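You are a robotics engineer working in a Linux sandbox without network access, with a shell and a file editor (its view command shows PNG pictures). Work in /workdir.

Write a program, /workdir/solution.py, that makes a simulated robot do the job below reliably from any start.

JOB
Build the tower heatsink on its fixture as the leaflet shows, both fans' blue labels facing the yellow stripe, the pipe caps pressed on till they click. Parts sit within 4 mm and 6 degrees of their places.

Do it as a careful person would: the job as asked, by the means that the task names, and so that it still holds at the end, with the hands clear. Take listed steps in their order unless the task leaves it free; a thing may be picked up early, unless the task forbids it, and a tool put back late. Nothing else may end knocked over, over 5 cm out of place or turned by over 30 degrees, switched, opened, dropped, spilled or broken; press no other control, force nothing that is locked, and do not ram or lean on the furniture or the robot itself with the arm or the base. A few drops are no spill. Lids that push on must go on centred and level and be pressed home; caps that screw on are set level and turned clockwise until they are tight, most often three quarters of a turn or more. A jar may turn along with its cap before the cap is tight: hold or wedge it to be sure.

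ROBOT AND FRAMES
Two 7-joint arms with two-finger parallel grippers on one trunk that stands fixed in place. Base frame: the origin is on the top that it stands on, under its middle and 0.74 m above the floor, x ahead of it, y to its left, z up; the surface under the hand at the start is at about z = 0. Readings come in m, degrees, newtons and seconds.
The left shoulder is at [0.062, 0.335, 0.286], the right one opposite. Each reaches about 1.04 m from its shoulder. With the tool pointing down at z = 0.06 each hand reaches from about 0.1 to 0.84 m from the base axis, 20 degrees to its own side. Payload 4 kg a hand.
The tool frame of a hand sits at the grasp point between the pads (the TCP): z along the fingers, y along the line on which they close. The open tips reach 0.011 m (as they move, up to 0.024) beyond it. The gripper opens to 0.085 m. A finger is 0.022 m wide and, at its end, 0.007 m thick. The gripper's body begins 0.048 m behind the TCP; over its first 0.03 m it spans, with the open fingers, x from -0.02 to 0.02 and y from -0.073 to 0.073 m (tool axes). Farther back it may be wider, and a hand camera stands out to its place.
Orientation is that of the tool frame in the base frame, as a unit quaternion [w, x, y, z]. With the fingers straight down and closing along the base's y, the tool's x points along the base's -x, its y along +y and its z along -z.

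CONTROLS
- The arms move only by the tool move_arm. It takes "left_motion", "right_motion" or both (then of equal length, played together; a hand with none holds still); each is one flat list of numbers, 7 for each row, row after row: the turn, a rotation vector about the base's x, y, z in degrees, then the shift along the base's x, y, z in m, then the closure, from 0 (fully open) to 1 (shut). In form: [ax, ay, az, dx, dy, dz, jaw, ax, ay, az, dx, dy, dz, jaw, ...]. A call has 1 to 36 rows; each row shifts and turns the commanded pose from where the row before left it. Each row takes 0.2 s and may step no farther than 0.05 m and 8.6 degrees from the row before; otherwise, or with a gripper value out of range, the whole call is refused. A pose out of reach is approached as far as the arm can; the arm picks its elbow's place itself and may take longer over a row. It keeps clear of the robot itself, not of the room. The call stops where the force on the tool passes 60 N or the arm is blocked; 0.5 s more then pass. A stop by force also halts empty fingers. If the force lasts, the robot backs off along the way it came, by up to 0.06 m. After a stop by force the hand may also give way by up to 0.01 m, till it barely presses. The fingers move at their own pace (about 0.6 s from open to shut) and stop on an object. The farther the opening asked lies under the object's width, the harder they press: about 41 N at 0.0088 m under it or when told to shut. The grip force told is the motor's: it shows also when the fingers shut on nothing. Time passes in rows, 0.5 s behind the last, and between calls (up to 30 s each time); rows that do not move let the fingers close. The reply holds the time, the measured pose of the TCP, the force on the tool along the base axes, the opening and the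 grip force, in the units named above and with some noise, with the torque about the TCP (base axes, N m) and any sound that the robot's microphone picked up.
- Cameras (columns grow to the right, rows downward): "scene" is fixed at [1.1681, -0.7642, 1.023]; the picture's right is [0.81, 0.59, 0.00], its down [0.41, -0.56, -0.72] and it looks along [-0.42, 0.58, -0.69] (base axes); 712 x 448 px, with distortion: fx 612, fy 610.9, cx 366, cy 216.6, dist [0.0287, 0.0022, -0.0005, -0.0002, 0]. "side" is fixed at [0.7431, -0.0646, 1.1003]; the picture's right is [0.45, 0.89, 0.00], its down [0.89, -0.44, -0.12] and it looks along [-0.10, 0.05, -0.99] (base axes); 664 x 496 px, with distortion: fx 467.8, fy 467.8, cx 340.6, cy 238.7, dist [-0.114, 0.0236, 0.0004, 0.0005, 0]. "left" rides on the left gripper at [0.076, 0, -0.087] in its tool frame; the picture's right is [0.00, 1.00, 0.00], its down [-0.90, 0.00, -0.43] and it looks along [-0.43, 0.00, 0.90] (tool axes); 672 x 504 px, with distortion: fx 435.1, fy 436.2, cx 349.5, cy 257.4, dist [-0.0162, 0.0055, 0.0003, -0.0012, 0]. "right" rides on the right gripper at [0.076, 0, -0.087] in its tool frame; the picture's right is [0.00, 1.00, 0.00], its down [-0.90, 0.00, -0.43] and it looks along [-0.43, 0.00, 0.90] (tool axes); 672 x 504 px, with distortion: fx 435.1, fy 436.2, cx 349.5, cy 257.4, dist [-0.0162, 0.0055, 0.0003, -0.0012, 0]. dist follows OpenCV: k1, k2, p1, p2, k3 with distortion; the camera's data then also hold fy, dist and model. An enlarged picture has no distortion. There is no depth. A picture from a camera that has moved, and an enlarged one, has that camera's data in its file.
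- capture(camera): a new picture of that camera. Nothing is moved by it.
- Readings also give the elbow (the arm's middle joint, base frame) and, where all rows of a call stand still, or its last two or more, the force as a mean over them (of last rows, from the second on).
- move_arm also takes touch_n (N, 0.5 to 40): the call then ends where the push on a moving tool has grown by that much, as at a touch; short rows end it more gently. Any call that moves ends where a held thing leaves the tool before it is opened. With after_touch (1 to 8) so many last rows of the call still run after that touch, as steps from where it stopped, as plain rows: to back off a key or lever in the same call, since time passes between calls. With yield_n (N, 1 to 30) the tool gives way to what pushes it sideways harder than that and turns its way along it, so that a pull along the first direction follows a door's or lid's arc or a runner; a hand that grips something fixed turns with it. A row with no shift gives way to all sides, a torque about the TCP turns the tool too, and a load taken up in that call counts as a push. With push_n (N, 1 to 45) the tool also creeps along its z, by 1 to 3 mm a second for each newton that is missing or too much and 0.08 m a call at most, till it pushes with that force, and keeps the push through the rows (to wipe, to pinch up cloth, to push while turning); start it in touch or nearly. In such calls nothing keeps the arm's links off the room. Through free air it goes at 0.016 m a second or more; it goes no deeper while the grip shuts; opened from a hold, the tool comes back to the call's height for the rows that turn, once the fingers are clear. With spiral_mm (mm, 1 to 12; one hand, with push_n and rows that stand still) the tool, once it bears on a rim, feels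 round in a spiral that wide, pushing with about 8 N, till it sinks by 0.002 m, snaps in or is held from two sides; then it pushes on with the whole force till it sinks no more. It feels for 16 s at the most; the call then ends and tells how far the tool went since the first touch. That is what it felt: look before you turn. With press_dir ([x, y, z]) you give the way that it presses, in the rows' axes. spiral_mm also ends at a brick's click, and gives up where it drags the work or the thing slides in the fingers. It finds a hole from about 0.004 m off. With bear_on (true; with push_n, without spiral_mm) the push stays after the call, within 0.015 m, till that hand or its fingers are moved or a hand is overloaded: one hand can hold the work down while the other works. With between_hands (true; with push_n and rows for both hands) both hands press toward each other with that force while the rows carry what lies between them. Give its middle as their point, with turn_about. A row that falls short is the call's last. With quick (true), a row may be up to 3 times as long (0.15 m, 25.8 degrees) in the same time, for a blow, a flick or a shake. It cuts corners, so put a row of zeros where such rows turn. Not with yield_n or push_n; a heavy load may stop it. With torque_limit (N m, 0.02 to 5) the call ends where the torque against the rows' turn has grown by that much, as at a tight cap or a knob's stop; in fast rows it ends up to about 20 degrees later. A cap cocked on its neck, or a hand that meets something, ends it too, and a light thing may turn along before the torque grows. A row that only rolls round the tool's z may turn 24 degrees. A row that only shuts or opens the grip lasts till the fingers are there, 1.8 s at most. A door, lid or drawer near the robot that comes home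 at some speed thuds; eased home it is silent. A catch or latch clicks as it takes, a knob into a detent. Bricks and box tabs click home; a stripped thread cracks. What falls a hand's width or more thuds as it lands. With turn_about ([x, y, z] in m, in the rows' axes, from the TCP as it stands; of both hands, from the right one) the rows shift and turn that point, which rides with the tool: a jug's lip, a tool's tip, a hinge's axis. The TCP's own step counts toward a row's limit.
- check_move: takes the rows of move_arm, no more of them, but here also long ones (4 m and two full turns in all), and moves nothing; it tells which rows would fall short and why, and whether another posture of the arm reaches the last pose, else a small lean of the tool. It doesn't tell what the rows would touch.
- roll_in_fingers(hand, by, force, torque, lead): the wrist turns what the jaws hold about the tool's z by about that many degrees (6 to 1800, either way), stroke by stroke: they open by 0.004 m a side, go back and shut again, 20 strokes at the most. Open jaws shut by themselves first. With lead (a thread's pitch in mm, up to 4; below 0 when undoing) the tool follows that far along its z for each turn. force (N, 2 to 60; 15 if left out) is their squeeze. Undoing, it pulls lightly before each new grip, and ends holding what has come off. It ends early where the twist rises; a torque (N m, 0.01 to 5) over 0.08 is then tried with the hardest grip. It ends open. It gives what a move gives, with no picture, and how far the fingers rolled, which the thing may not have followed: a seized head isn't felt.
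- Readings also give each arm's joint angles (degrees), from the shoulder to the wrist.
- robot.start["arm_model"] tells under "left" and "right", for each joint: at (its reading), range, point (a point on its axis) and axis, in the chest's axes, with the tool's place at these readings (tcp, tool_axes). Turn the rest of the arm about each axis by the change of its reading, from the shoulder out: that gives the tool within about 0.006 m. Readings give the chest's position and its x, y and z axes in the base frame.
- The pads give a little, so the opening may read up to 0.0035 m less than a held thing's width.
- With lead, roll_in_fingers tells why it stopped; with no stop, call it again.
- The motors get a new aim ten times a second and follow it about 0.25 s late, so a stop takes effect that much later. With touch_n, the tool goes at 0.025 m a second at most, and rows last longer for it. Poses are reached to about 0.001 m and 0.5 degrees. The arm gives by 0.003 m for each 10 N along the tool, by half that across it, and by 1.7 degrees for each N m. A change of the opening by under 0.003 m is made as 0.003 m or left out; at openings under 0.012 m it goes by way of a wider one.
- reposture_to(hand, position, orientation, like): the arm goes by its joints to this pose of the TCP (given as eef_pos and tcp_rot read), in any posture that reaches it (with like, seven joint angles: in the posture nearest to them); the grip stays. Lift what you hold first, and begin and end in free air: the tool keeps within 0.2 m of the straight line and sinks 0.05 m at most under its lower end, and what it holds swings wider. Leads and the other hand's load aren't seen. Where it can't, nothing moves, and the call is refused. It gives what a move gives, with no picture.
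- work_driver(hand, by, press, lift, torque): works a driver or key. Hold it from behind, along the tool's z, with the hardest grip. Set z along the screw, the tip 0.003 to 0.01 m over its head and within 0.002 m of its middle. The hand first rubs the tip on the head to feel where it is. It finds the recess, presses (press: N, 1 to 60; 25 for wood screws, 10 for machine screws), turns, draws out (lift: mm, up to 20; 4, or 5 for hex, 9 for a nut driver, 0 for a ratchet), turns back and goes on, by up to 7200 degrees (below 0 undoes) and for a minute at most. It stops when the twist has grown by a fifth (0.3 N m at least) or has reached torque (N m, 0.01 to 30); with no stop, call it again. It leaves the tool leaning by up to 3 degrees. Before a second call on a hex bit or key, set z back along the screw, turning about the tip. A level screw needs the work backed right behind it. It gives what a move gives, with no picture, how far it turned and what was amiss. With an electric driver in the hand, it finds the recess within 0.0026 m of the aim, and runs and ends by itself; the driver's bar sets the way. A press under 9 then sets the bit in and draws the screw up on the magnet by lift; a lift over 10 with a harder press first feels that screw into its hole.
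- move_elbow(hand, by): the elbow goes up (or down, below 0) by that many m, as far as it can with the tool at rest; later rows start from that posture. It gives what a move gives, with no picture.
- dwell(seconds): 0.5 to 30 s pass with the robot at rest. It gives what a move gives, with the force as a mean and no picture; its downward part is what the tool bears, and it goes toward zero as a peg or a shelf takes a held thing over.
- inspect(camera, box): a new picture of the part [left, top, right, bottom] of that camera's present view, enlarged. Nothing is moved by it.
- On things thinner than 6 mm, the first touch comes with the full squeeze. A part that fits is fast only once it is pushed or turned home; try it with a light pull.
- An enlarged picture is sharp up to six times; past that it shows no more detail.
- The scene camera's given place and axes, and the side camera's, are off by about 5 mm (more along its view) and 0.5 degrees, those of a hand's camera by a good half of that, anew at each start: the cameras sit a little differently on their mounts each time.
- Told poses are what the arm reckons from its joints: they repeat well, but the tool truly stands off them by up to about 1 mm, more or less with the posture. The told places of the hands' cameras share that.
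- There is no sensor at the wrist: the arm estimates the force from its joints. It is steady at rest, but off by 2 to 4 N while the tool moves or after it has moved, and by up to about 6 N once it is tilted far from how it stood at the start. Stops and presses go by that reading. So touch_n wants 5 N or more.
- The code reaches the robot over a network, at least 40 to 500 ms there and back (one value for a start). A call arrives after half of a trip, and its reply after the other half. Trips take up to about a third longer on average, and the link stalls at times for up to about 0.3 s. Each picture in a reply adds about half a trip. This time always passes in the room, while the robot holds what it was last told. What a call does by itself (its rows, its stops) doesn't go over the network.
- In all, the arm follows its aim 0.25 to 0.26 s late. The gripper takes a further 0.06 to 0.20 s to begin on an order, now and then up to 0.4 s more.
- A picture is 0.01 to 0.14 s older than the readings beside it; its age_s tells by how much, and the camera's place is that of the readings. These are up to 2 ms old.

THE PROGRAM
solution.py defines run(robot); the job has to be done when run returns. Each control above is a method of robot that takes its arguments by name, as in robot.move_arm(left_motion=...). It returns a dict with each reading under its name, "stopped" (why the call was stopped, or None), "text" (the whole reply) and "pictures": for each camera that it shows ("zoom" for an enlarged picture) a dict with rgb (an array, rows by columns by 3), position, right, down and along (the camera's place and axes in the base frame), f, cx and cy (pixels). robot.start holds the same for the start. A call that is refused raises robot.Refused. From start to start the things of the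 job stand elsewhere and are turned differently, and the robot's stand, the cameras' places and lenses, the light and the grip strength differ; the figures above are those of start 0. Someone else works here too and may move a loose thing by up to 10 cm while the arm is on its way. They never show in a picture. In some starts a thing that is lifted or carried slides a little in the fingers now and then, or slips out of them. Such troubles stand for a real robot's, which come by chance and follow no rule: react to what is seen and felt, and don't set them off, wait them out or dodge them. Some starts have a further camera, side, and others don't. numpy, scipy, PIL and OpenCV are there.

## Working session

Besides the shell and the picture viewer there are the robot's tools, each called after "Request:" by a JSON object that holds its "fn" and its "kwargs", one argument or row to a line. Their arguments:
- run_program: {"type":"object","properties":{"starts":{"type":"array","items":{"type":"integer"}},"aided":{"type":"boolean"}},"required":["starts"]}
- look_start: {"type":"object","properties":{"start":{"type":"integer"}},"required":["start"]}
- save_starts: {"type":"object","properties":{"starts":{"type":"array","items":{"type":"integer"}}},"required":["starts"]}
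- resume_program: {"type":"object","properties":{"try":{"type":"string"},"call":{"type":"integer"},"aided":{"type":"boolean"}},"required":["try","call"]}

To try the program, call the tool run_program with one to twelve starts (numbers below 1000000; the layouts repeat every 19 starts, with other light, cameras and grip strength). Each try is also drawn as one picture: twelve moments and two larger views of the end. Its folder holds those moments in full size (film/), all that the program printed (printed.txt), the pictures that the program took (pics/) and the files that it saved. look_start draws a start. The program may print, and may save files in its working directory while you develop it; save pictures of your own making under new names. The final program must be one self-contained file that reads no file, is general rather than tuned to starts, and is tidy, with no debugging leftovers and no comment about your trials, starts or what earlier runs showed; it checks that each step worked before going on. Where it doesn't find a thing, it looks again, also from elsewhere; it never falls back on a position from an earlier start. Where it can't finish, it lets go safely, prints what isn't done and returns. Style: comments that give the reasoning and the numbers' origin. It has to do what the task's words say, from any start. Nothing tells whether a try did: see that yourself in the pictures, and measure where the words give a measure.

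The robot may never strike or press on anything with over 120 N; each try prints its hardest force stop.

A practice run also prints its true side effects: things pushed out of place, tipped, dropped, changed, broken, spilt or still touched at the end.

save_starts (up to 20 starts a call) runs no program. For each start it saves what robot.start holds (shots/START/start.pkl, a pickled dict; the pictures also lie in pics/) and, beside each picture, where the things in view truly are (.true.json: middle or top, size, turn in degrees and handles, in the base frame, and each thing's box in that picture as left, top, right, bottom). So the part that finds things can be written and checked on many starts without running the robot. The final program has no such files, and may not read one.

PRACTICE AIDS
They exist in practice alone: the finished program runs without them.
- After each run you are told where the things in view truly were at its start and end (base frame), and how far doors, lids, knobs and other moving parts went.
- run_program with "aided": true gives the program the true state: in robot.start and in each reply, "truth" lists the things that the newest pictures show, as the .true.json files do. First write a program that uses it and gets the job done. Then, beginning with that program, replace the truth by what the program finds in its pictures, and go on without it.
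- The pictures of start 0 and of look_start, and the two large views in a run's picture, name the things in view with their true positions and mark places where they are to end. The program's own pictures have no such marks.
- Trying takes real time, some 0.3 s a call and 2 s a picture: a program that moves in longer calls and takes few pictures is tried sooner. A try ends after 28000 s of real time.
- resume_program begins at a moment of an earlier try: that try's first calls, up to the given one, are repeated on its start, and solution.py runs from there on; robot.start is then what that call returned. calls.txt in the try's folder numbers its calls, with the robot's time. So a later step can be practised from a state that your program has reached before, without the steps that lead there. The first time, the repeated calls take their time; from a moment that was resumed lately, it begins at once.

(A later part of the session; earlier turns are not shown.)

Request:
{"fn": "run_program", "kwargs": {
  "starts": [147,148,149,150,151,152,153,154,155,156,157,158]
}}

```text
start 147: the program ran to its end; ended at 1280 s after 543 calls; force stops 0; side effects: none; picture: runs/059_start147/film.png
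truly, at the start (base frame, m): base block middle [0.585, -0.195, 0.018], turned 90.0 degrees; spring bracket middle [0.51, -0.195, 0.021], turned 90.0 degrees; fan cradle middle [0.395, -0.19, 0.021], turned 90.0 degrees; tower fan middle [0.57, 0.35, 0.046], turned 90.0 degrees; tower fan middle [0.485, 0.35, 0.046], turned 90.0 degrees; fin pack middle [0.581, 0.19, 0.013], turned 90.0 degrees; fin pack middle [0.507, 0.19, 0.013], turned 90.0 degrees; fin pack middle [0.433, 0.19, 0.013], turned 90.0 degrees; fin pack middle [0.359, 0.19, 0.013], turned 90.0 degrees; fin pack middle [0.385, 0.35, 0.013], turned 90.0 degrees; top cover middle [0.41, -0.35, 0.015], turned 90.0 degrees; short heat pipe middle [0.52, -0.41, 0.082], turned 90.0 degrees; short heat pipe middle [0.52, -0.37, 0.082], turned 90.0 degrees; short heat pipe middle [0.52, -0.33, 0.082], turned 90.0 degrees; short heat pipe middle [0.52, -0.29, 0.082], turned 90.0 degrees; pipe cap middle [0.585, -0.41, 0.017], turned 90.0 degrees
truly, at the end (base frame, m): base block middle [0.5, 0.0, 0.03], turned 90.0 degrees; spring bracket middle [0.51, -0.195, 0.021], turned 90.0 degrees; fan cradle middle [0.395, -0.19, 0.021], turned 90.0 degrees; tower fan middle [0.57, 0.35, 0.046], turned 90.0 degrees; tower fan middle [0.485, 0.35, 0.046], turned 90.0 degrees; fin pack middle [0.581, 0.19, 0.013], turned 90.0 degrees; fin pack middle [0.507, 0.19, 0.013], turned 90.0 degrees; fin pack middle [0.433, 0.19, 0.013], turned 90.0 degrees; fin pack middle [0.359, 0.19, 0.013], turned 90.0 degrees; fin pack middle [0.385, 0.35, 0.013], turned 90.0 degrees; top cover middle [0.41, -0.35, 0.015], turned 90.0 degrees; short heat pipe middle [0.5, -0.011, 0.098], turned 90.0 degrees; short heat pipe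 middle [0.501, 0.011, 0.098], turned 90.0 degrees; short heat pipe middle [0.5, 0.033, 0.098], turned -101.0 degrees; short heat pipe middle [0.512, 0.007, 0.046], turned 117.0 degrees; pipe cap middle [0.585, -0.41, 0.017], turned 90.0 degrees
Setback: the heat pipe slipped out of the fingers
Setback: the heat pipe slipped out of the fingers
Setback: the right arm was held up (out of reach)
Setback: the right arm was held up (out of reach)
Setback: the right arm was held up (out of reach)
Setback: the right arm was held up (out of reach)
Setback: the right arm was held up (out of reach)
Setback: the right arm was held up (out of reach)
Setback: the right arm was held up (out of reach)
Setback: the right arm was held up (out of reach)
Setback: the right arm was held up (out of reach)
Not finished: no loose heat pipe was found that could be taken.  Not built in: heat pipe, spring bracket, fan cradle, fin pack, fin pack, fin pack, fin pack, fin pack, fan, fan, top cover, pipe cap, pipe cap, pipe cap, pipe cap

start 148: the program ran to its end; ended at 1217 s after 500 calls; force stops 0; side effects: none; picture: runs/059_start148/film.png
truly, at the start (base frame, m): base block middle [0.585, -0.245, 0.018], turned 90.0 degrees; spring bracket middle [0.51, -0.245, 0.021], turned 90.0 degrees; fan cradle middle [0.395, -0.24, 0.021], turned 90.0 degrees; tower fan middle [0.568, 0.317, 0.046], turned 91.0 degrees; tower fan middle [0.483, 0.315, 0.046], turned 91.0 degrees; fin pack middle [0.583, 0.157, 0.013], turned 91.0 degrees; fin pack middle [0.509, 0.155, 0.013], turned 91.0 degrees; fin pack middle [0.435, 0.154, 0.013], turned 91.0 degrees; fin pack middle [0.362, 0.152, 0.013], turned 91.0 degrees; fin pack middle [0.383, 0.312, 0.013], turned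 91.0 degrees; top cover middle [0.41, -0.4, 0.015], turned 90.0 degrees; short heat pipe middle [0.52, -0.46, 0.082], turned 90.0 degrees; short heat pipe middle [0.52, -0.42, 0.082], turned 90.0 degrees; short heat pipe middle [0.52, -0.38, 0.082], turned 90.0 degrees; short heat pipe middle [0.52, -0.34, 0.082], turned 90.0 degrees; pipe cap middle [0.585, -0.46, 0.017], turned 90.0 degrees
truly, at the end (base frame, m): base block middle [0.5, -0.049, 0.03], turned 90.0 degrees; spring bracket middle [0.501, -0.05, 0.049], turned 90.0 degrees; fan cradle middle [0.5, -0.049, 0.06], turned 90.0 degrees; tower fan middle [0.535, -0.05, 0.102], turned 90.0 degrees; tower fan middle [0.465, -0.05, 0.102], turned 90.0 degrees; fin pack middle [0.5, -0.05, 0.135], turned 90.0 degrees; fin pack middle [0.5, -0.05, 0.079], turned 90.0 degrees; fin pack middle [0.5, -0.05, 0.121], turned 90.0 degrees; fin pack middle [0.5, -0.049, 0.107], turned 90.0 degrees; fin pack middle [0.5, -0.05, 0.093], turned 90.0 degrees; top cover middle [0.5, -0.05, 0.145], turned 90.0 degrees; short heat pipe middle [0.5, -0.082, 0.098], turned 101.0 degrees; short heat pipe middle [0.5, -0.06, 0.098], turned 101.0 degrees; short heat pipe middle [0.5, -0.016, 0.098], turned 101.0 degrees; short heat pipe middle [0.5, -0.038, 0.098], turned 101.0 degrees; pipe cap middle [0.5, -0.016, 0.166], turned 90.0 degrees
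The heatsink is built.

start 149: the program ran to its end; ended at 1230 s after 568 calls; force stops 0; side effects: none; picture: runs/059_start149/film.png
truly, at the start (base frame, m): base block middle [0.585, -0.245, 0.018], turned 90.0 degrees; spring bracket middle [0.51, -0.245, 0.021], turned 90.0 degrees; fan cradle middle [0.395, -0.24, 0.021], turned 90.0 degrees; tower fan middle [0.57, 0.3, 0.046], turned 90.0 degrees; tower fan middle [0.485, 0.3, 0.046], turned 90.0 degrees; fin pack middle [0.581, 0.14, 0.013], turned 90.0 degrees; fin pack middle [0.507, 0.14, 0.013], turned 90.0 degrees; fin pack middle [0.433, 0.14, 0.013], turned 90.0 degrees; fin pack middle [0.359, 0.14, 0.013], turned 90.0 degrees; fin pack middle [0.385, 0.3, 0.013], turned 90.0 degrees; top cover middle [0.41, -0.4, 0.015], turned 90.0 degrees; short heat pipe middle [0.52, -0.46, 0.082], turned 90.0 degrees; short heat pipe middle [0.52, -0.42, 0.082], turned 90.0 degrees; short heat pipe middle [0.52, -0.38, 0.082], turned 90.0 degrees; short heat pipe middle [0.52, -0.34, 0.082], turned 90.0 degrees; pipe cap middle [0.585, -0.46, 0.017], turned 90.0 degrees
truly, at the end (base frame, m): base block middle [0.5, -0.05, 0.03], turned 90.0 degrees; spring bracket middle [0.499, -0.051, 0.049], turned 90.0 degrees; fan cradle middle [0.499, -0.051, 0.06], turned 90.0 degrees; tower fan middle [0.534, -0.051, 0.102], turned 90.0 degrees; tower fan middle [0.464, -0.051, 0.102], turned 90.0 degrees; fin pack middle [0.499, -0.051, 0.135], turned 90.0 degrees; fin pack middle [0.499, -0.051, 0.107], turned 90.0 degrees; fin pack middle [0.499, -0.051, 0.093], turned 90.0 degrees; fin pack middle [0.499, -0.051, 0.121], turned 90.0 degrees; fin pack middle [0.499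, -0.05, 0.079], turned 90.0 degrees; top cover middle [0.499, -0.051, 0.145], turned 90.0 degrees; short heat pipe middle [0.499, -0.061, 0.098], turned 89.0 degrees; short heat pipe middle [0.499, -0.083, 0.098], turned 90.0 degrees; short heat pipe middle [0.5, -0.017, 0.098], turned 89.0 degrees; short heat pipe middle [0.499, -0.039, 0.098], turned 90.0 degrees; pipe cap middle [0.499, -0.061, 0.166], turned 90.0 degrees
The heatsink is built.

start 150: the program ran to its end; ended at 1458 s after 600 calls; force stops 0; side effects: none; picture: runs/059_start150/film.png
truly, at the start (base frame, m): base block middle [0.585, -0.195, 0.018], turned 90.0 degrees; spring bracket middle [0.51, -0.195, 0.021], turned 90.0 degrees; fan cradle middle [0.395, -0.19, 0.021], turned 90.0 degrees; tower fan middle [0.567, 0.366, 0.046], turned 91.0 degrees; tower fan middle [0.482, 0.365, 0.046], turned 91.0 degrees; fin pack middle [0.581, 0.207, 0.013], turned 91.0 degrees; fin pack middle [0.507, 0.205, 0.013], turned 91.0 degrees; fin pack middle [0.433, 0.204, 0.013], turned 91.0 degrees; fin pack middle [0.359, 0.203, 0.013], turned 91.0 degrees; fin pack middle [0.382, 0.363, 0.013], turned 91.0 degrees; top cover middle [0.41, -0.35, 0.015], turned 90.0 degrees; short heat pipe middle [0.52, -0.41, 0.082], turned 90.0 degrees; short heat pipe middle [0.52, -0.37, 0.082], turned 90.0 degrees; short heat pipe middle [0.52, -0.33, 0.082], turned 90.0 degrees; short heat pipe middle [0.52, -0.29, 0.082], turned 90.0 degrees; pipe cap middle [0.585, -0.41, 0.017], turned 90.0 degrees
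truly, at the end (base frame, m): base block middle [0.501, 0.0, 0.03], turned 90.0 degrees; spring bracket middle [0.501, 0.0, 0.049], turned 90.0 degrees; fan cradle middle [0.501, 0.0, 0.06], turned 89.0 degrees; tower fan middle [0.536, 0.0, 0.102], turned 89.0 degrees; tower fan middle [0.465, 0.0, 0.102], turned 90.0 degrees; fin pack middle [0.501, 0.0, 0.107], turned 89.0 degrees; fin pack middle [0.501, 0.0, 0.093], turned 89.0 degrees; fin pack middle [0.501, 0.0, 0.135], turned 90.0 degrees; fin pack middle [0.501, 0.0, 0.121], turned 90.0 degrees; fin pack middle [0.501, 0.0, 0.079], turned 89.0 degrees; top cover middle [0.501, 0.0, 0.145], turned 90.0 degrees; short heat pipe middle [0.501, 0.011, 0.098], turned 102.0 degrees; short heat pipe middle [0.5, -0.011, 0.098], turned 101.0 degrees; short heat pipe middle [0.501, 0.033, 0.098], turned 102.0 degrees; short heat pipe middle [0.5, -0.033, 0.098], turned 83.0 degrees; pipe cap middle [0.5, -0.033, 0.166], turned 80.0 degrees
Setback: the fin pack slipped out of the fingers
The heatsink is built.

start 151: the program ran to its end; ended at 1141 s after 505 calls; force stops 0; side effects: none; picture: runs/059_start151/film.png
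truly, at the start (base frame, m): base block middle [0.585, -0.245, 0.018], turned 90.0 degrees; spring bracket middle [0.51, -0.245, 0.021], turned 90.0 degrees; fan cradle middle [0.395, -0.24, 0.021], turned 90.0 degrees; tower fan middle [0.57, 0.3, 0.046], turned 90.0 degrees; tower fan middle [0.485, 0.3, 0.046], turned 90.0 degrees; fin pack middle [0.581, 0.14, 0.013], turned 90.0 degrees; fin pack middle [0.507, 0.14, 0.013], turned 90.0 degrees; fin pack middle [0.433, 0.14, 0.013], turned 90.0 degrees; fin pack middle [0.359, 0.14, 0.013], turned 90.0 degrees; fin pack middle [0.385, 0.3, 0.013], turned 90.0 degrees; top cover middle [0.41, -0.4, 0.015], turned 90.0 degrees; short heat pipe middle [0.52, -0.46, 0.082], turned 90.0 degrees; short heat pipe middle [0.52, -0.42, 0.082], turned 90.0 degrees; short heat pipe middle [0.52, -0.38, 0.082], turned 90.0 degrees; short heat pipe middle [0.52, -0.34, 0.082], turned 90.0 degrees; pipe cap middle [0.585, -0.46, 0.017], turned 90.0 degrees
truly, at the end (base frame, m): base block middle [0.501, -0.05, 0.03], turned 90.0 degrees; spring bracket middle [0.501, -0.049, 0.049], turned 90.0 degrees; fan cradle middle [0.5, -0.049, 0.06], turned 90.0 degrees; tower fan middle [0.536, -0.049, 0.102], turned 90.0 degrees; tower fan middle [0.465, -0.049, 0.102], turned 90.0 degrees; fin pack middle [0.5, -0.05, 0.093], turned 90.0 degrees; fin pack middle [0.5, -0.05, 0.135], turned 90.0 degrees; fin pack middle [0.5, -0.05, 0.079], turned 90.0 degrees; fin pack middle [0.5, -0.05, 0.121], turned 90.0 degrees; fin pack middle [0.5, -0.05, 0.107], turned 90.0 degrees; top cover middle [0.5, -0.05, 0.145], turned 90.0 degrees; short heat pipe middle [0.501, -0.061, 0.098], turned 101.0 degrees; short heat pipe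 middle [0.5, -0.083, 0.098], turned 101.0 degrees; short heat pipe middle [0.5, -0.017, 0.098], turned 101.0 degrees; short heat pipe middle [0.501, -0.039, 0.098], turned 101.0 degrees; pipe cap middle [0.5, -0.083, 0.166], turned 91.0 degrees
The heatsink is built.

start 152: the program ran to its end; ended at 1280 s after 582 calls; force stops 0; side effects: none; picture: runs/059_start152/film.png
truly, at the start (base frame, m): base block middle [0.635, -0.195, 0.018], turned 90.0 degrees; spring bracket middle [0.56, -0.195, 0.021], turned 90.0 degrees; fan cradle middle [0.445, -0.19, 0.021], turned 90.0 degrees; tower fan middle [0.634, 0.378, 0.046], turned 91.0 degrees; tower fan middle [0.549, 0.377, 0.046], turned 91.0 degrees; fin pack middle [0.648, 0.219, 0.013], turned 91.0 degrees; fin pack middle [0.574, 0.217, 0.013], turned 91.0 degrees; fin pack middle [0.5, 0.216, 0.013], turned 91.0 degrees; fin pack middle [0.426, 0.215, 0.013], turned 91.0 degrees; fin pack middle [0.449, 0.375, 0.013], turned 91.0 degrees; top cover middle [0.46, -0.35, 0.015], turned 90.0 degrees; short heat pipe middle [0.57, -0.41, 0.082], turned 90.0 degrees; short heat pipe middle [0.57, -0.37, 0.082], turned 90.0 degrees; short heat pipe middle [0.57, -0.33, 0.082], turned 90.0 degrees; short heat pipe middle [0.57, -0.29, 0.082], turned 90.0 degrees; pipe cap middle [0.635, -0.41, 0.017], turned 90.0 degrees
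truly, at the end (base frame, m): base block middle [0.551, 0.0, 0.03], turned 90.0 degrees; spring bracket middle [0.551, 0.0, 0.049], turned 90.0 degrees; fan cradle middle [0.55, 0.0, 0.06], turned 89.0 degrees; tower fan middle [0.586, 0.0, 0.102], turned 89.0 degrees; tower fan middle [0.515, 0.001, 0.102], turned 89.0 degrees; fin pack middle [0.55, 0.0, 0.135], turned 89.0 degrees; fin pack middle [0.55, 0.0, 0.093], turned 89.0 degrees; fin pack middle [0.55, 0.0, 0.079], turned 89.0 degrees; fin pack middle [0.55, 0.0, 0.107], turned 89.0 degrees; fin pack middle [0.55, 0.0, 0.121], turned 89.0 degrees; top cover middle [0.55, 0.0, 0.145], turned 89.0 degrees; short heat pipe middle [0.55, 0.033, 0.098], turned 101.0 degrees; short heat pipe middle [0.55, -0.011, 0.098], turned 79.0 degrees; short heat pipe middle [0.55, 0.011, 0.098], turned 101.0 degrees; short heat pipe middle [0.55, -0.033, 0.098], turned 101.0 degrees; pipe cap middle [0.551, 0.033, 0.166], turned 81.0 degrees
Setback: the heat pipe slipped out of the fingers
The heatsink is built.

start 153: the program ran to its end; ended at 1071 s after 500 calls; force stops 0; side effects: none; picture: runs/059_start153/film.png
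truly, at the start (base frame, m): base block middle [0.585, -0.245, 0.018], turned 90.0 degrees; spring bracket middle [0.51, -0.245, 0.021], turned 90.0 degrees; fan cradle middle [0.395, -0.24, 0.021], turned 90.0 degrees; tower fan middle [0.585, 0.333, 0.046], turned 92.0 degrees; tower fan middle [0.501, 0.329, 0.046], turned 92.0 degrees; fin pack middle [0.603, 0.173, 0.013], turned 92.0 degrees; fin pack middle [0.529, 0.17, 0.013], turned 92.0 degrees; fin pack middle [0.455, 0.167, 0.013], turned 92.0 degrees; fin pack middle [0.381, 0.164, 0.013], turned 92.0 degrees; fin pack middle [0.401, 0.325, 0.013], turned 92.0 degrees; top cover middle [0.41, -0.4, 0.015], turned 90.0 degrees; short heat pipe middle [0.52, -0.46, 0.082], turned 90.0 degrees; short heat pipe middle [0.52, -0.42, 0.082], turned 90.0 degrees; short heat pipe middle [0.52, -0.38, 0.082], turned 90.0 degrees; short heat pipe middle [0.52, -0.34, 0.082], turned 90.0 degrees; pipe cap middle [0.585, -0.46, 0.017], turned 90.0 degrees
truly, at the end (base frame, m): base block middle [0.501, -0.05, 0.03], turned 90.0 degrees; spring bracket middle [0.501, -0.05, 0.049], turned 90.0 degrees; fan cradle middle [0.501, -0.05, 0.06], turned 90.0 degrees; tower fan middle [0.536, -0.051, 0.102], turned 90.0 degrees; tower fan middle [0.465, -0.05, 0.102], turned 90.0 degrees; fin pack middle [0.5, -0.05, 0.121], turned 90.0 degrees; fin pack middle [0.501, -0.05, 0.093], turned 90.0 degrees; fin pack middle [0.501, -0.05, 0.107], turned 90.0 degrees; fin pack middle [0.501, -0.05, 0.079], turned 90.0 degrees; fin pack middle [0.5, -0.05, 0.135], turned 90.0 degrees; top cover middle [0.5, -0.05, 0.145], turned 90.0 degrees; short heat pipe middle [0.501, -0.083, 0.098], turned 101.0 degrees;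 short heat pipe middle [0.501, -0.061, 0.098], turned 101.0 degrees; short heat pipe middle [0.501, -0.017, 0.098], turned 102.0 degrees; short heat pipe middle [0.5, -0.039, 0.098], turned 101.0 degrees; pipe cap middle [0.5, -0.039, 0.166], turned 91.0 degrees
The heatsink is built.

start 154: the program ran to its end; ended at 1237 s after 501 calls; force stops 0; side effects: none; picture: runs/059_start154/film.png
truly, at the start (base frame, m): base block middle [0.585, -0.245, 0.018], turned 90.0 degrees; spring bracket middle [0.51, -0.245, 0.021], turned 90.0 degrees; fan cradle middle [0.395, -0.24, 0.021], turned 90.0 degrees; tower fan middle [0.57, 0.3, 0.046], turned 90.0 degrees; tower fan middle [0.485, 0.3, 0.046], turned 90.0 degrees; fin pack middle [0.581, 0.14, 0.013], turned 90.0 degrees; fin pack middle [0.507, 0.14, 0.013], turned 90.0 degrees; fin pack middle [0.433, 0.14, 0.013], turned 90.0 degrees; fin pack middle [0.359, 0.14, 0.013], turned 90.0 degrees; fin pack middle [0.385, 0.3, 0.013], turned 90.0 degrees; top cover middle [0.41, -0.4, 0.015], turned 90.0 degrees; short heat pipe middle [0.52, -0.46, 0.082], turned 90.0 degrees; short heat pipe middle [0.52, -0.42, 0.082], turned 90.0 degrees; short heat pipe middle [0.52, -0.38, 0.082], turned 90.0 degrees; short heat pipe middle [0.52, -0.34, 0.082], turned 90.0 degrees; pipe cap middle [0.585, -0.46, 0.017], turned 90.0 degrees
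truly, at the end (base frame, m): base block middle [0.501, -0.05, 0.03], turned 90.0 degrees; spring bracket middle [0.501, -0.05, 0.049], turned 90.0 degrees; fan cradle middle [0.5, -0.05, 0.06], turned 89.0 degrees; tower fan middle [0.535, -0.051, 0.102], turned 90.0 degrees; tower fan middle [0.465, -0.05, 0.102], turned 90.0 degrees; fin pack middle [0.5, -0.05, 0.107], turned 89.0 degrees; fin pack middle [0.5, -0.05, 0.121], turned 89.0 degrees; fin pack middle [0.5, -0.05, 0.135], turned 89.0 degrees; fin pack middle [0.5, -0.05, 0.093], turned 89.0 degrees; fin pack middle [0.5, -0.05, 0.079], turned 89.0 degrees; top cover middle [0.5, -0.05, 0.145], turned 89.0 degrees; short heat pipe middle [0.5, -0.083, 0.098], turned 101.0 degrees; short heat pipe middle [0.5, -0.061, 0.098], turned 101.0 degrees; short heat pipe middle [0.501, -0.017, 0.098], turned 102.0 degrees; short heat pipe middle [0.5, -0.039, 0.098], turned 101.0 degrees; pipe cap middle [0.5, -0.061, 0.166], turned 90.0 degrees
The heatsink is built.

start 155: the program ran to its end; ended at 1115 s after 499 calls; force stops 0; side effects: none; picture: runs/059_start155/film.png
truly, at the start (base frame, m): base block middle [0.635, -0.195, 0.018], turned 90.0 degrees; spring bracket middle [0.56, -0.195, 0.021], turned 90.0 degrees; fan cradle middle [0.445, -0.19, 0.021], turned 90.0 degrees; tower fan middle [0.62, 0.35, 0.046], turned 90.0 degrees; tower fan middle [0.535, 0.35, 0.046], turned 90.0 degrees; fin pack middle [0.631, 0.19, 0.013], turned 90.0 degrees; fin pack middle [0.557, 0.19, 0.013], turned 90.0 degrees; fin pack middle [0.483, 0.19, 0.013], turned 90.0 degrees; fin pack middle [0.409, 0.19, 0.013], turned 90.0 degrees; fin pack middle [0.435, 0.35,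 0.013], turned 90.0 degrees; top cover middle [0.46, -0.35, 0.015], turned 90.0 degrees; short heat pipe middle [0.57, -0.41, 0.082], turned 90.0 degrees; short heat pipe middle [0.57, -0.37, 0.082], turned 90.0 degrees; short heat pipe middle [0.57, -0.33, 0.082], turned 90.0 degrees; short heat pipe middle [0.57, -0.29, 0.082], turned 90.0 degrees; pipe cap middle [0.635, -0.41, 0.017], turned 90.0 degrees
truly, at the end (base frame, m): base block middle [0.55, 0.0, 0.03], turned 90.0 degrees; spring bracket middle [0.55, 0.0, 0.049], turned 90.0 degrees; fan cradle middle [0.551, 0.001, 0.06], turned 90.0 degrees; tower fan middle [0.586, 0.001, 0.102], turned 90.0 degrees; tower fan middle [0.516, 0.0, 0.102], turned 91.0 degrees; fin pack middle [0.551, 0.001, 0.135], turned 90.0 degrees; fin pack middle [0.551, 0.001, 0.079], turned 90.0 degrees; fin pack middle [0.551, 0.001, 0.121], turned 90.0 degrees; fin pack middle [0.551, 0.001, 0.107], turned 90.0 degrees; fin pack middle [0.551, 0.001, 0.093], turned 90.0 degrees; top cover middle [0.551, 0.001, 0.145], turned 90.0 degrees; short heat pipe middle [0.551, -0.011, 0.098], turned 101.0 degrees; short heat pipe middle [0.55, -0.033, 0.098], turned 101.0 degrees; short heat pipe middle [0.551, 0.033, 0.098], turned 102.0 degrees; short heat pipe middle [0.55, 0.012, 0.098], turned 101.0 degrees; pipe cap middle [0.55, -0.033, 0.166], turned 90.0 degrees
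The heatsink is built.

start 156: the program ran to its end; ended at 1224 s after 529 calls; force stops 0; side effects: none; picture: runs/059_start156/film.png
truly, at the start (base frame, m): base block middle [0.635, -0.195, 0.018], turned 90.0 degrees; spring bracket middle [0.56, -0.195, 0.021], turned 90.0 degrees; fan cradle middle [0.445, -0.19, 0.021], turned 90.0 degrees; tower fan middle [0.623, 0.372, 0.046], turned 88.0 degrees; tower fan middle [0.538, 0.374, 0.046], turned 88.0 degrees; fin pack middle [0.63, 0.212, 0.013], turned 88.0 degrees; fin pack middle [0.556, 0.214, 0.013], turned 88.0 degrees; fin pack middle [0.482, 0.216, 0.013], turned 88.0 degrees; fin pack middle [0.408, 0.218, 0.013], turned 88.0 degrees; fin pack middle [0.438, 0.377, 0.013], turned 88.0 degrees; top cover middle [0.46, -0.35, 0.015], turned 90.0 degrees; short heat pipe middle [0.57, -0.41, 0.082], turned 90.0 degrees; short heat pipe middle [0.57, -0.37, 0.082], turned 90.0 degrees; short heat pipe middle [0.57, -0.33, 0.082], turned 90.0 degrees; short heat pipe middle [0.57, -0.29, 0.082], turned 90.0 degrees; pipe cap middle [0.635, -0.41, 0.017], turned 90.0 degrees
truly, at the end (base frame, m): base block middle [0.55, 0.0, 0.03], turned 90.0 degrees; spring bracket middle [0.551, 0.0, 0.049], turned 90.0 degrees; fan cradle middle [0.551, 0.0, 0.06], turned 90.0 degrees; tower fan middle [0.586, 0.001, 0.102], turned 90.0 degrees; tower fan middle [0.516, 0.001, 0.102], turned 90.0 degrees; fin pack middle [0.551, 0.0, 0.121], turned 90.0 degrees; fin pack middle [0.551, 0.0, 0.079], turned 90.0 degrees; fin pack middle [0.551, 0.0, 0.135], turned 90.0 degrees; fin pack middle [0.551, 0.0, 0.093], turned 90.0 degrees; fin pack middle [0.551, 0.0, 0.107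], turned 90.0 degrees; top cover middle [0.551, 0.0, 0.145], turned 90.0 degrees; short heat pipe middle [0.551, -0.011, 0.098], turned 101.0 degrees; short heat pipe middle [0.55, -0.033, 0.098], turned 101.0 degrees; short heat pipe middle [0.55, 0.033, 0.098], turned 101.0 degrees; short heat pipe middle [0.55, 0.011, 0.098], turned 101.0 degrees; pipe cap middle [0.551, -0.011, 0.166], turned 90.0 degrees
Setback: the pipe cap could not be made out in the fingers
The heatsink is built.

start 157: the program ran to its end; ended at 2670 s after 1067 calls; force stops 0; side effects: none; picture: runs/059_start157/film.png
truly, at the start (base frame, m): base block middle [0.585, -0.245, 0.018], turned 90.0 degrees; spring bracket middle [0.51, -0.245, 0.021], turned 90.0 degrees; fan cradle middle [0.395, -0.24, 0.021], turned 90.0 degrees; tower fan middle [0.571, 0.315, 0.046], turned 90.0 degrees; tower fan middle [0.486, 0.315, 0.046], turned 90.0 degrees; fin pack middle [0.583, 0.155, 0.013], turned 90.0 degrees; fin pack middle [0.509, 0.155, 0.013], turned 90.0 degrees; fin pack middle [0.435, 0.154, 0.013], turned 90.0 degrees; fin pack middle [0.361, 0.154, 0.013], turned 90.0 degrees; fin pack middle [0.386, 0.314, 0.013], turned 90.0 degrees; top cover middle [0.41, -0.4, 0.015], turned 90.0 degrees; short heat pipe middle [0.52, -0.46, 0.082], turned 90.0 degrees; short heat pipe middle [0.52, -0.42, 0.082], turned 90.0 degrees; short heat pipe middle [0.52, -0.38, 0.082], turned 90.0 degrees; short heat pipe middle [0.52, -0.34, 0.082], turned 90.0 degrees; pipe cap middle [0.585, -0.46, 0.017], turned 90.0 degrees
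truly, at the end (base frame, m): base block middle [0.5, -0.05, 0.03], turned 90.0 degrees; spring bracket middle [0.5, -0.05, 0.049], turned 90.0 degrees; fan cradle middle [0.5, -0.049, 0.06], turned 90.0 degrees; tower fan middle [0.535, -0.049, 0.102], turned 91.0 degrees; tower fan middle [0.465, -0.05, 0.102], turned 90.0 degrees; fin pack middle [0.5, -0.05, 0.107], turned 90.0 degrees; fin pack middle [0.5, -0.049, 0.093], turned 90.0 degrees; fin pack middle [0.5, -0.05, 0.135], turned 90.0 degrees; fin pack middle [0.5, -0.05, 0.121], turned 91.0 degrees; fin pack middle [0.5, -0.049, 0.079], turned 90.0 degrees; top cover middle [0.5, -0.05, 0.145], turned 90.0 degrees; short heat pipe middle [0.501, -0.082, 0.098], turned 101.0 degrees; short heat pipe middle [0.501, -0.06, 0.098], turned 101.0 degrees; short heat pipe middle [0.5, -0.016, 0.098], turned 101.0 degrees; short heat pipe middle [0.5, -0.039, 0.098], turned 101.0 degrees; pipe cap middle [0.5, -0.038, 0.166], turned 90.0 degrees
Setback: the fan cradle slipped out of the fingers
Not finished: no loose pipe cap was found that could be taken.  Not built in: pipe cap

start 158: the program ran to its end; ended at 1420 s after 573 calls; force stops 0; side effects: none; picture: runs/059_start158/film.png
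truly, at the start (base frame, m): base block middle [0.585, -0.195, 0.018], turned 90.0 degrees; spring bracket middle [0.51, -0.195, 0.021], turned 90.0 degrees; fan cradle middle [0.395, -0.19, 0.021], turned 90.0 degrees; tower fan middle [0.57, 0.35, 0.046], turned 90.0 degrees; tower fan middle [0.485, 0.35, 0.046], turned 90.0 degrees; fin pack middle [0.581, 0.19, 0.013], turned 90.0 degrees; fin pack middle [0.507, 0.19, 0.013], turned 90.0 degrees; fin pack middle [0.433, 0.19, 0.013], turned 90.0 degrees; fin pack middle [0.359, 0.19, 0.013], turned 90.0 degrees; fin pack middle [0.385, 0.35, 0.013], turned 90.0 degrees; top cover middle [0.41, -0.35, 0.015], turned 90.0 degrees; short heat pipe middle [0.52, -0.41, 0.082], turned 90.0 degrees; short heat pipe middle [0.52, -0.37, 0.082], turned 90.0 degrees; short heat pipe middle [0.52, -0.33, 0.082], turned 90.0 degrees; short heat pipe middle [0.52, -0.29, 0.082], turned 90.0 degrees; pipe cap middle [0.585, -0.41, 0.017], turned 90.0 degrees
truly, at the end (base frame, m): base block middle [0.5, 0.0, 0.03], turned 91.0 degrees; spring bracket middle [0.5, 0.0, 0.049], turned 91.0 degrees; fan cradle middle [0.5, -0.001, 0.06], turned 91.0 degrees; tower fan middle [0.535, -0.001, 0.102], turned 91.0 degrees; tower fan middle [0.465, -0.002, 0.102], turned 91.0 degrees; fin pack middle [0.5, -0.001, 0.135], turned 90.0 degrees; fin pack middle [0.5, 0.0, 0.107], turned 91.0 degrees; fin pack middle [0.5, 0.0, 0.093], turned 91.0 degrees; fin pack middle [0.5, -0.001, 0.079], turned 91.0 degrees; fin pack middle [0.5, 0.0, 0.121], turned 91.0 degrees; top cover middle [0.5, -0.001, 0.145], turned 91.0 degrees; short heat pipe middle [0.5, 0.011, 0.098], turned 102.0 degrees; short heat pipe middle [0.5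, -0.011, 0.098], turned 102.0 degrees; short heat pipe middle [0.5, 0.033, 0.098], turned 102.0 degrees; short heat pipe middle [0.5, -0.033, 0.098], turned 102.0 degrees; pipe cap middle [0.5, -0.033, 0.166], turned 91.0 degrees
Setback: the top cover slipped out of the fingers
The heatsink is built.
```

View /workdir/runs/059_start157/film.png

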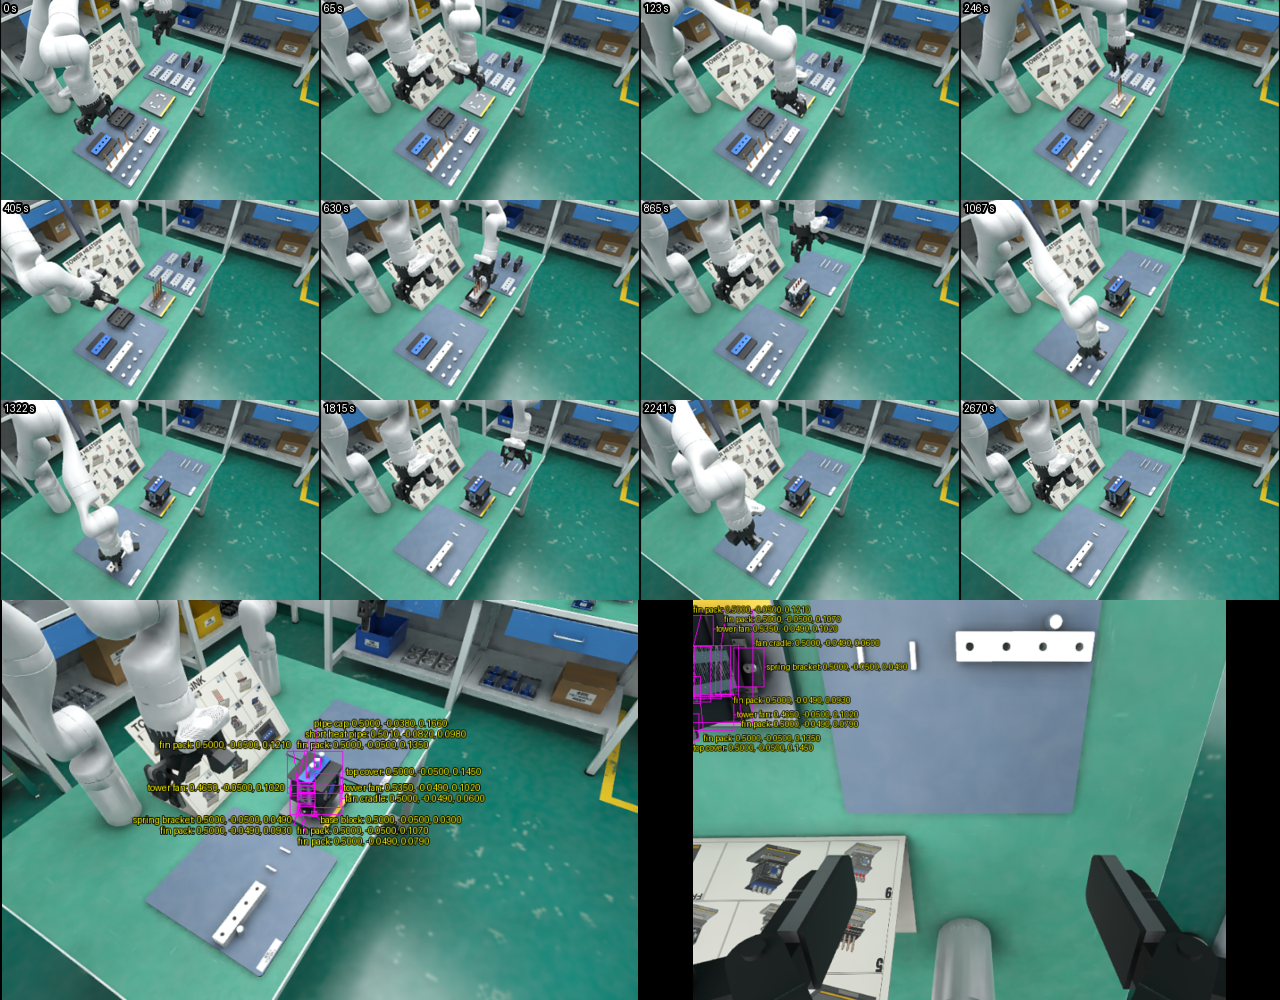

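View /workdir/runs/059_start147/film.png

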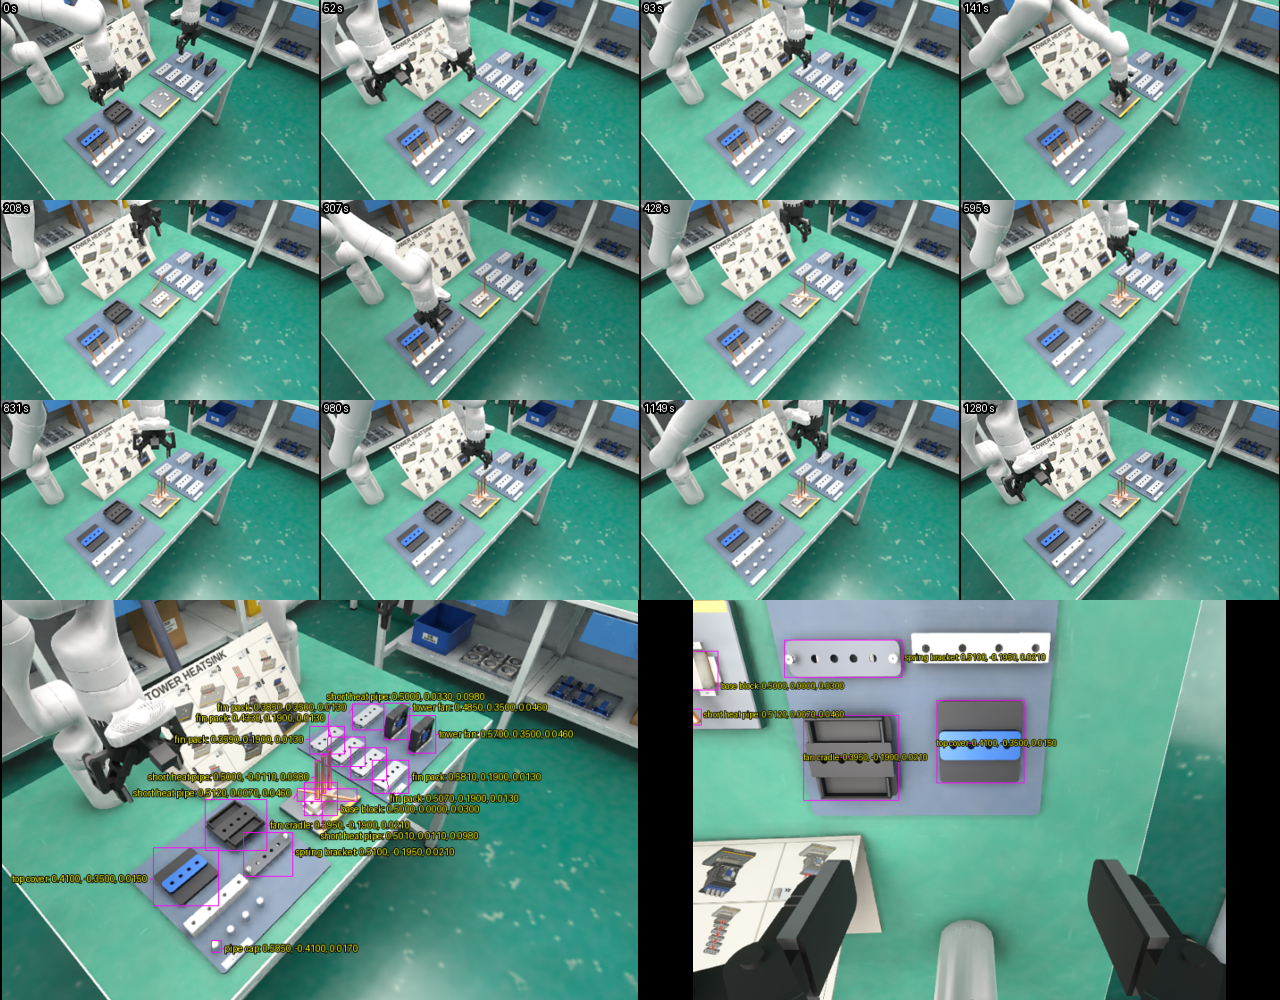

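```bash
cd /workdir; ls runs/059_start157 runs/059_start157/film; ls runs/059_start157/pics | wc -l; head -5 runs/059_start157/calls.txt | cut -c1-250; cat mont.py
```

```text
runs/059_start157:
calls.txt
film
film.png
pics
printed.txt
solution.py

runs/059_start157/film:
00_0s.png
01_65s.png
02_123s.png
03_246s.png
04_405s.png
05_630s.png
06_865s.png
07_1067s.png
08_1322s.png
09_1815s.png
10_2241s.png
11_2670s.png
620
1 1.4 s move_arm
2 2.7 s move_arm
3 10.6 s reposture_to
4 12.0 s move_arm
5 13.7 s move_arm
import sys
from PIL import Image, ImageDraw
def mont(files,cols=2,out='/tmp/m.png',scale=1.0):
    ims=[Image.open(f).convert('RGB') for f in files]
    ims=[im.resize((int(im.width*scale),int(im.height*scale)),Image.LANCZOS) for im in ims]
    w=max(i.width for i in ims);h=max(i.height for i in ims)
    M=Image.new('RGB',(w*cols,h*((len(ims)+cols-1)//cols)))
    for k,im in enumerate(ims):
        ImageDraw.Draw(im).text((3,3),files[k].split('/')[-1],fill=(255,0,0))
        M.paste(im,(w*(k%cols),h*(k//cols)))
    M.save(out)
if __name__=='__main__':
    mont(sys.argv[4:],int(sys.argv[2]),sys.argv[1],float(sys.argv[3]))
```

```bash
cd /workdir; awk '$2>1040 && $2<1500' runs/059_start157/calls.txt | awk '{printf "%s:%s:%s ", $1,$2,substr($4,1,4)} END{print ""}'; ls runs/059_start157/pics | grep png | sort -n | awk -F_ '{printf "%s ", $0}' | cut -c1-6000; cat runs/059_start157/pics/$(ls runs/059_start157/pics | grep json | sort -n | tail -1)
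```

```text
443:1041.0:move 444:1042.7:move 445:1044.3:move 446:1046.0:move 447:1047.7:move 448:1050.4:move 449:1051.7:move 450:1053.7:move 451:1053.9:insp 452:1058.0:move 453:1062.4:move 454:1062.6:insp 455:1067.2:move 456:1067.4:insp 457:1068.6:move 458:1071.1:move 459:1071.3:insp 460:1076.7:move 461:1076.8:insp 462:1082.2:move 463:1082.4:insp 464:1092.4:move 465:1093.9:move 466:1098.4:move 467:1098.6:insp 468:1103.2:move 469:1103.4:insp 470:1104.9:move 471:1107.5:move 472:1109.2:move 473:1110.9:move 474:1116.2:move 475:1116.3:insp 476:1117.7:move 477:1121.8:move 478:1126.1:move 479:1127.8:move 480:1129.0:move 481:1130.7:move 482:1132.0:move 483:1133.1:move 484:1136.4:move 485:1138.0:move 486:1139.7:move 487:1141.4:move 488:1143.1:move 489:1144.8:move 490:1146.5:move 491:1149.1:move 492:1150.4:move 493:1152.5:move 494:1152.7:insp 495:1159.1:move 496:1159.3:capt 497:1165.9:move 498:1170.4:move 499:1170.6:insp 500:1175.3:move 501:1175.4:insp 502:1176.9:move 503:1177.9:move 504:1180.3:move 505:1182.4:move 506:1188.5:move 507:1196.0:move 508:1196.1:insp 509:1197.6:move 510:1198.7:move 511:1199.8:move 512:1202.0:move 513:1204.1:move 514:1208.4:move 515:1215.9:move 516:1216.0:insp 517:1217.5:move 518:1218.5:move 519:1219.6:move 520:1221.8:move 521:1223.9:move 522:1230.0:move 523:1237.5:move 524:1237.6:insp 525:1239.1:move 526:1241.2:move 527:1243.3:move 528:1244.4:move 529:1248.5:move 530:1248.7:insp 531:1254.0:move 532:1254.3:insp 533:1259.7:move 534:1259.9:insp 535:1269.8:move 536:1271.3:move 537:1278.8:move 538:1279.0:insp 539:1280.4:move 540:1281.5:move 541:1283.7:move 542:1285.8:move 543:1291.9:move 544:1299.4:move 545:1299.6:insp 546:1301.0:move 547:1303.4:move 548:1305.5:move 549:1309.7:move 550:1317.2:move 551:1317.4:insp 552:1318.8:move 553:1319.9:move 554:1322.2:move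 555:1324.3:move 556:1330.3:move 557:1337.8:move 558:1338.0:insp 559:1339.4:move 560:1341.8:move 561:1343.9:move 562:1355.2:move 563:1356.8:move 564:1357.0:insp 565:1358.0:insp 566:1359.0:insp 567:1360.1:insp 568:1361.1:insp 569:1362.2:insp 570:1364.2:insp 571:1366.3:insp 572:1368.4:insp 573:1370.5:insp 574:1371.6:insp 575:1372.8:insp 576:1374.0:insp 577:1375.1:insp 578:1378.0:move 579:1383.9:move 580:1385.5:move 581:1385.6:insp 582:1390.9:move 583:1392.3:move 584:1392.5:insp 585:1397.7:move 586:1399.2:move 587:1399.4:insp 588:1411.1:move 589:1411.2:capt 590:1418.3:move 591:1422.7:move 592:1422.9:insp 593:1427.7:move 594:1427.9:insp 595:1429.4:move 596:1431.8:move 597:1433.9:move 598:1440.0:move 599:1447.5:move 600:1447.6:insp 601:1449.1:move 602:1450.2:move 603:1452.4:move 604:1454.5:move 605:1458.9:move 606:1466.5:move 607:1466.6:insp 608:1468.1:move 609:1469.2:move 610:1471.4:move 611:1473.5:move 612:1479.6:move 613:1487.1:move 614:1487.2:insp 615:1488.8:move 616:1491.0:move 617:1493.2:move 618:1494.3:move 619:1498.4:move 620:1498.6:insp 
000_left.png 000_right.png 000_scene.png 000_side.png 010_left.png 014_zoom.png 018_zoom.png 022_zoom.png 026_zoom.png 030_zoom.png 034_zoom.png 041_zoom.png 045_zoom.png 049_zoom.png 053_zoom.png 057_zoom.png 060_zoom.png 063_right.png 067_zoom.png 070_zoom.png 077_zoom.png 087_zoom.png 090_right.png 092_zoom.png 096_zoom.png 103_right.png 113_zoom.png 115_zoom.png 118_zoom.png 126_right.png 135_zoom.png 137_zoom.png 140_zoom.png 147_right.png 156_zoom.png 158_zoom.png 162_zoom.png 170_right.png 178_zoom.png 181_right.png 184_zoom.png 187_zoom.png 193_zoom.png 203_zoom.png 205_right.png 209_zoom.png 211_zoom.png 222_right.png 227_zoom.png 230_zoom.png 237_zoom.png 247_zoom.png 251_left.png 255_zoom.png 257_zoom.png 264_zoom.png 276_zoom.png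 279_zoom.png 281_zoom.png 287_zoom.png 300_zoom.png 303_zoom.png 305_zoom.png 311_zoom.png 320_zoom.png 323_zoom.png 325_zoom.png 332_zoom.png 340_zoom.png 343_zoom.png 345_zoom.png 352_zoom.png 360_zoom.png 362_left.png 365_zoom.png 368_zoom.png 376_zoom.png 386_zoom.png 390_zoom.png 392_zoom.png 400_zoom.png 412_zoom.png 417_right.png 420_zoom.png 422_zoom.png 428_zoom.png 437_zoom.png 439_right.png 442_zoom.png 444_zoom.png 451_zoom.png 471_zoom.png 474_zoom.png 476_zoom.png 484_zoom.png 504_zoom.png 507_zoom.png 510_zoom.png 513_zoom.png 515_zoom.png 517_zoom.png 521_zoom.png 523_zoom.png 529_zoom.png 549_zoom.png 551_right.png 554_zoom.png 556_zoom.png 564_zoom.png 572_zoom.png 580_zoom.png 586_zoom.png 589_zoom.png 591_zoom.png 595_zoom.png 602_zoom.png 608_zoom.png 616_zoom.png 622_zoom.png 623_zoom.png 624_zoom.png 625_zoom.png 626_zoom.png 627_zoom.png 628_zoom.png 629_zoom.png 630_zoom.png 631_zoom.png 632_zoom.png 633_zoom.png 634_zoom.png 635_zoom.png 639_zoom.png 643_zoom.png 646_zoom.png 648_right.png 651_zoom.png 653_zoom.png 659_zoom.png 667_zoom.png 674_zoom.png 680_zoom.png 682_zoom.png 684_zoom.png 688_zoom.png 695_zoom.png 701_zoom.png 708_zoom.png 715_zoom.png 716_zoom.png 717_zoom.png 718_zoom.png 719_zoom.png 720_zoom.png 721_zoom.png 722_zoom.png 723_zoom.png 724_zoom.png 725_zoom.png 726_zoom.png 727_zoom.png 728_zoom.png 729_zoom.png 730_zoom.png 735_zoom.png 738_zoom.png 741_zoom.png 744_zoom.png 746_zoom.png 748_zoom.png 754_zoom.png 757_zoom.png 760_zoom.png 765_right.png 768_zoom.png 771_zoom.png 773_zoom.png 775_zoom.png 777_zoom.png 778_zoom.png 779_zoom.png 780_zoom.png 781_zoom.png 782_zoom.png 783_zoom.png 784_zoom.png 785_zoom.png 786_zoom.png 792_zoom.png 795_zoom.png 798_zoom.png 804_zoom.png 807_zoom.png 810_zoom.png 814_right.png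 819_zoom.png 821_zoom.png 829_zoom.png 836_zoom.png 845_zoom.png 851_zoom.png 853_zoom.png 855_zoom.png 859_zoom.png 865_zoom.png 871_zoom.png 879_zoom.png 887_zoom.png 890_zoom.png 892_zoom.png 894_zoom.png 896_zoom.png 897_zoom.png 898_zoom.png 899_zoom.png 900_zoom.png 901_zoom.png 902_zoom.png 903_zoom.png 904_zoom.png 905_zoom.png 906_zoom.png 907_zoom.png 908_zoom.png 909_zoom.png 910_zoom.png 915_zoom.png 917_zoom.png 919_zoom.png 922_right.png 925_zoom.png 927_zoom.png 936_zoom.png 942_zoom.png 949_zoom.png 957_zoom.png 959_zoom.png 961_zoom.png 966_zoom.png 973_zoom.png 979_zoom.png 988_zoom.png 994_zoom.png 996_zoom.png 998_zoom.png 1000_zoom.png 1001_zoom.png 1002_zoom.png 1003_zoom.png 1004_zoom.png 1005_zoom.png 1006_zoom.png 1007_zoom.png 1008_zoom.png 1009_zoom.png 1010_zoom.png 1012_zoom.png 1013_zoom.png 1014_zoom.png 1015_zoom.png 1016_zoom.png 1017_zoom.png 1018_zoom.png 1021_zoom.png 1023_zoom.png 1025_zoom.png 1030_zoom.png 1033_zoom.png 1036_zoom.png 1041_zoom.png 1044_zoom.png 1047_zoom.png 1052_zoom.png 1055_zoom.png 1058_zoom.png 1063_left.png 1066_zoom.png 1070_zoom.png 1073_zoom.png 1075_zoom.png 1077_zoom.png 1078_zoom.png 1079_zoom.png 1080_zoom.png 1081_zoom.png 1082_zoom.png 1083_zoom.png 1084_zoom.png 1085_zoom.png 1086_zoom.png 1090_zoom.png 1093_zoom.png 1096_zoom.png 1101_zoom.png 1104_zoom.png 1107_zoom.png 1112_zoom.png 1116_zoom.png 1119_zoom.png 1121_left.png 1125_zoom.png 1126_zoom.png 1127_zoom.png 1128_zoom.png 1129_zoom.png 1130_zoom.png 1131_zoom.png 1132_zoom.png 1133_zoom.png 1134_zoom.png 
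{"position": [0.4221, 0.2516, 0.45], "right": [0.008, -1.0, -0.0014], "down": [-1.0, -0.008, 0.0014], "along": [-0.0014, 0.0013, -1.0], "f": 2276.7, "cx": -1033.5, "cy": 323.7, "age_s": 0.032}
```

```bash
cd /workdir/runs/059_start157/pics; python3 /workdir/mont.py /tmp/m.png 4 0.55 439_right.png 504_zoom.png 507_zoom.png 510_zoom.png 513_zoom.png 515_zoom.png 517_zoom.png 521_zoom.png 551_right.png 554_zoom.png 556_zoom.png 564_zoom.png 572_zoom.png 580_zoom.png 586_zoom.png 595_zoom.png
```

```text
(no output)
```

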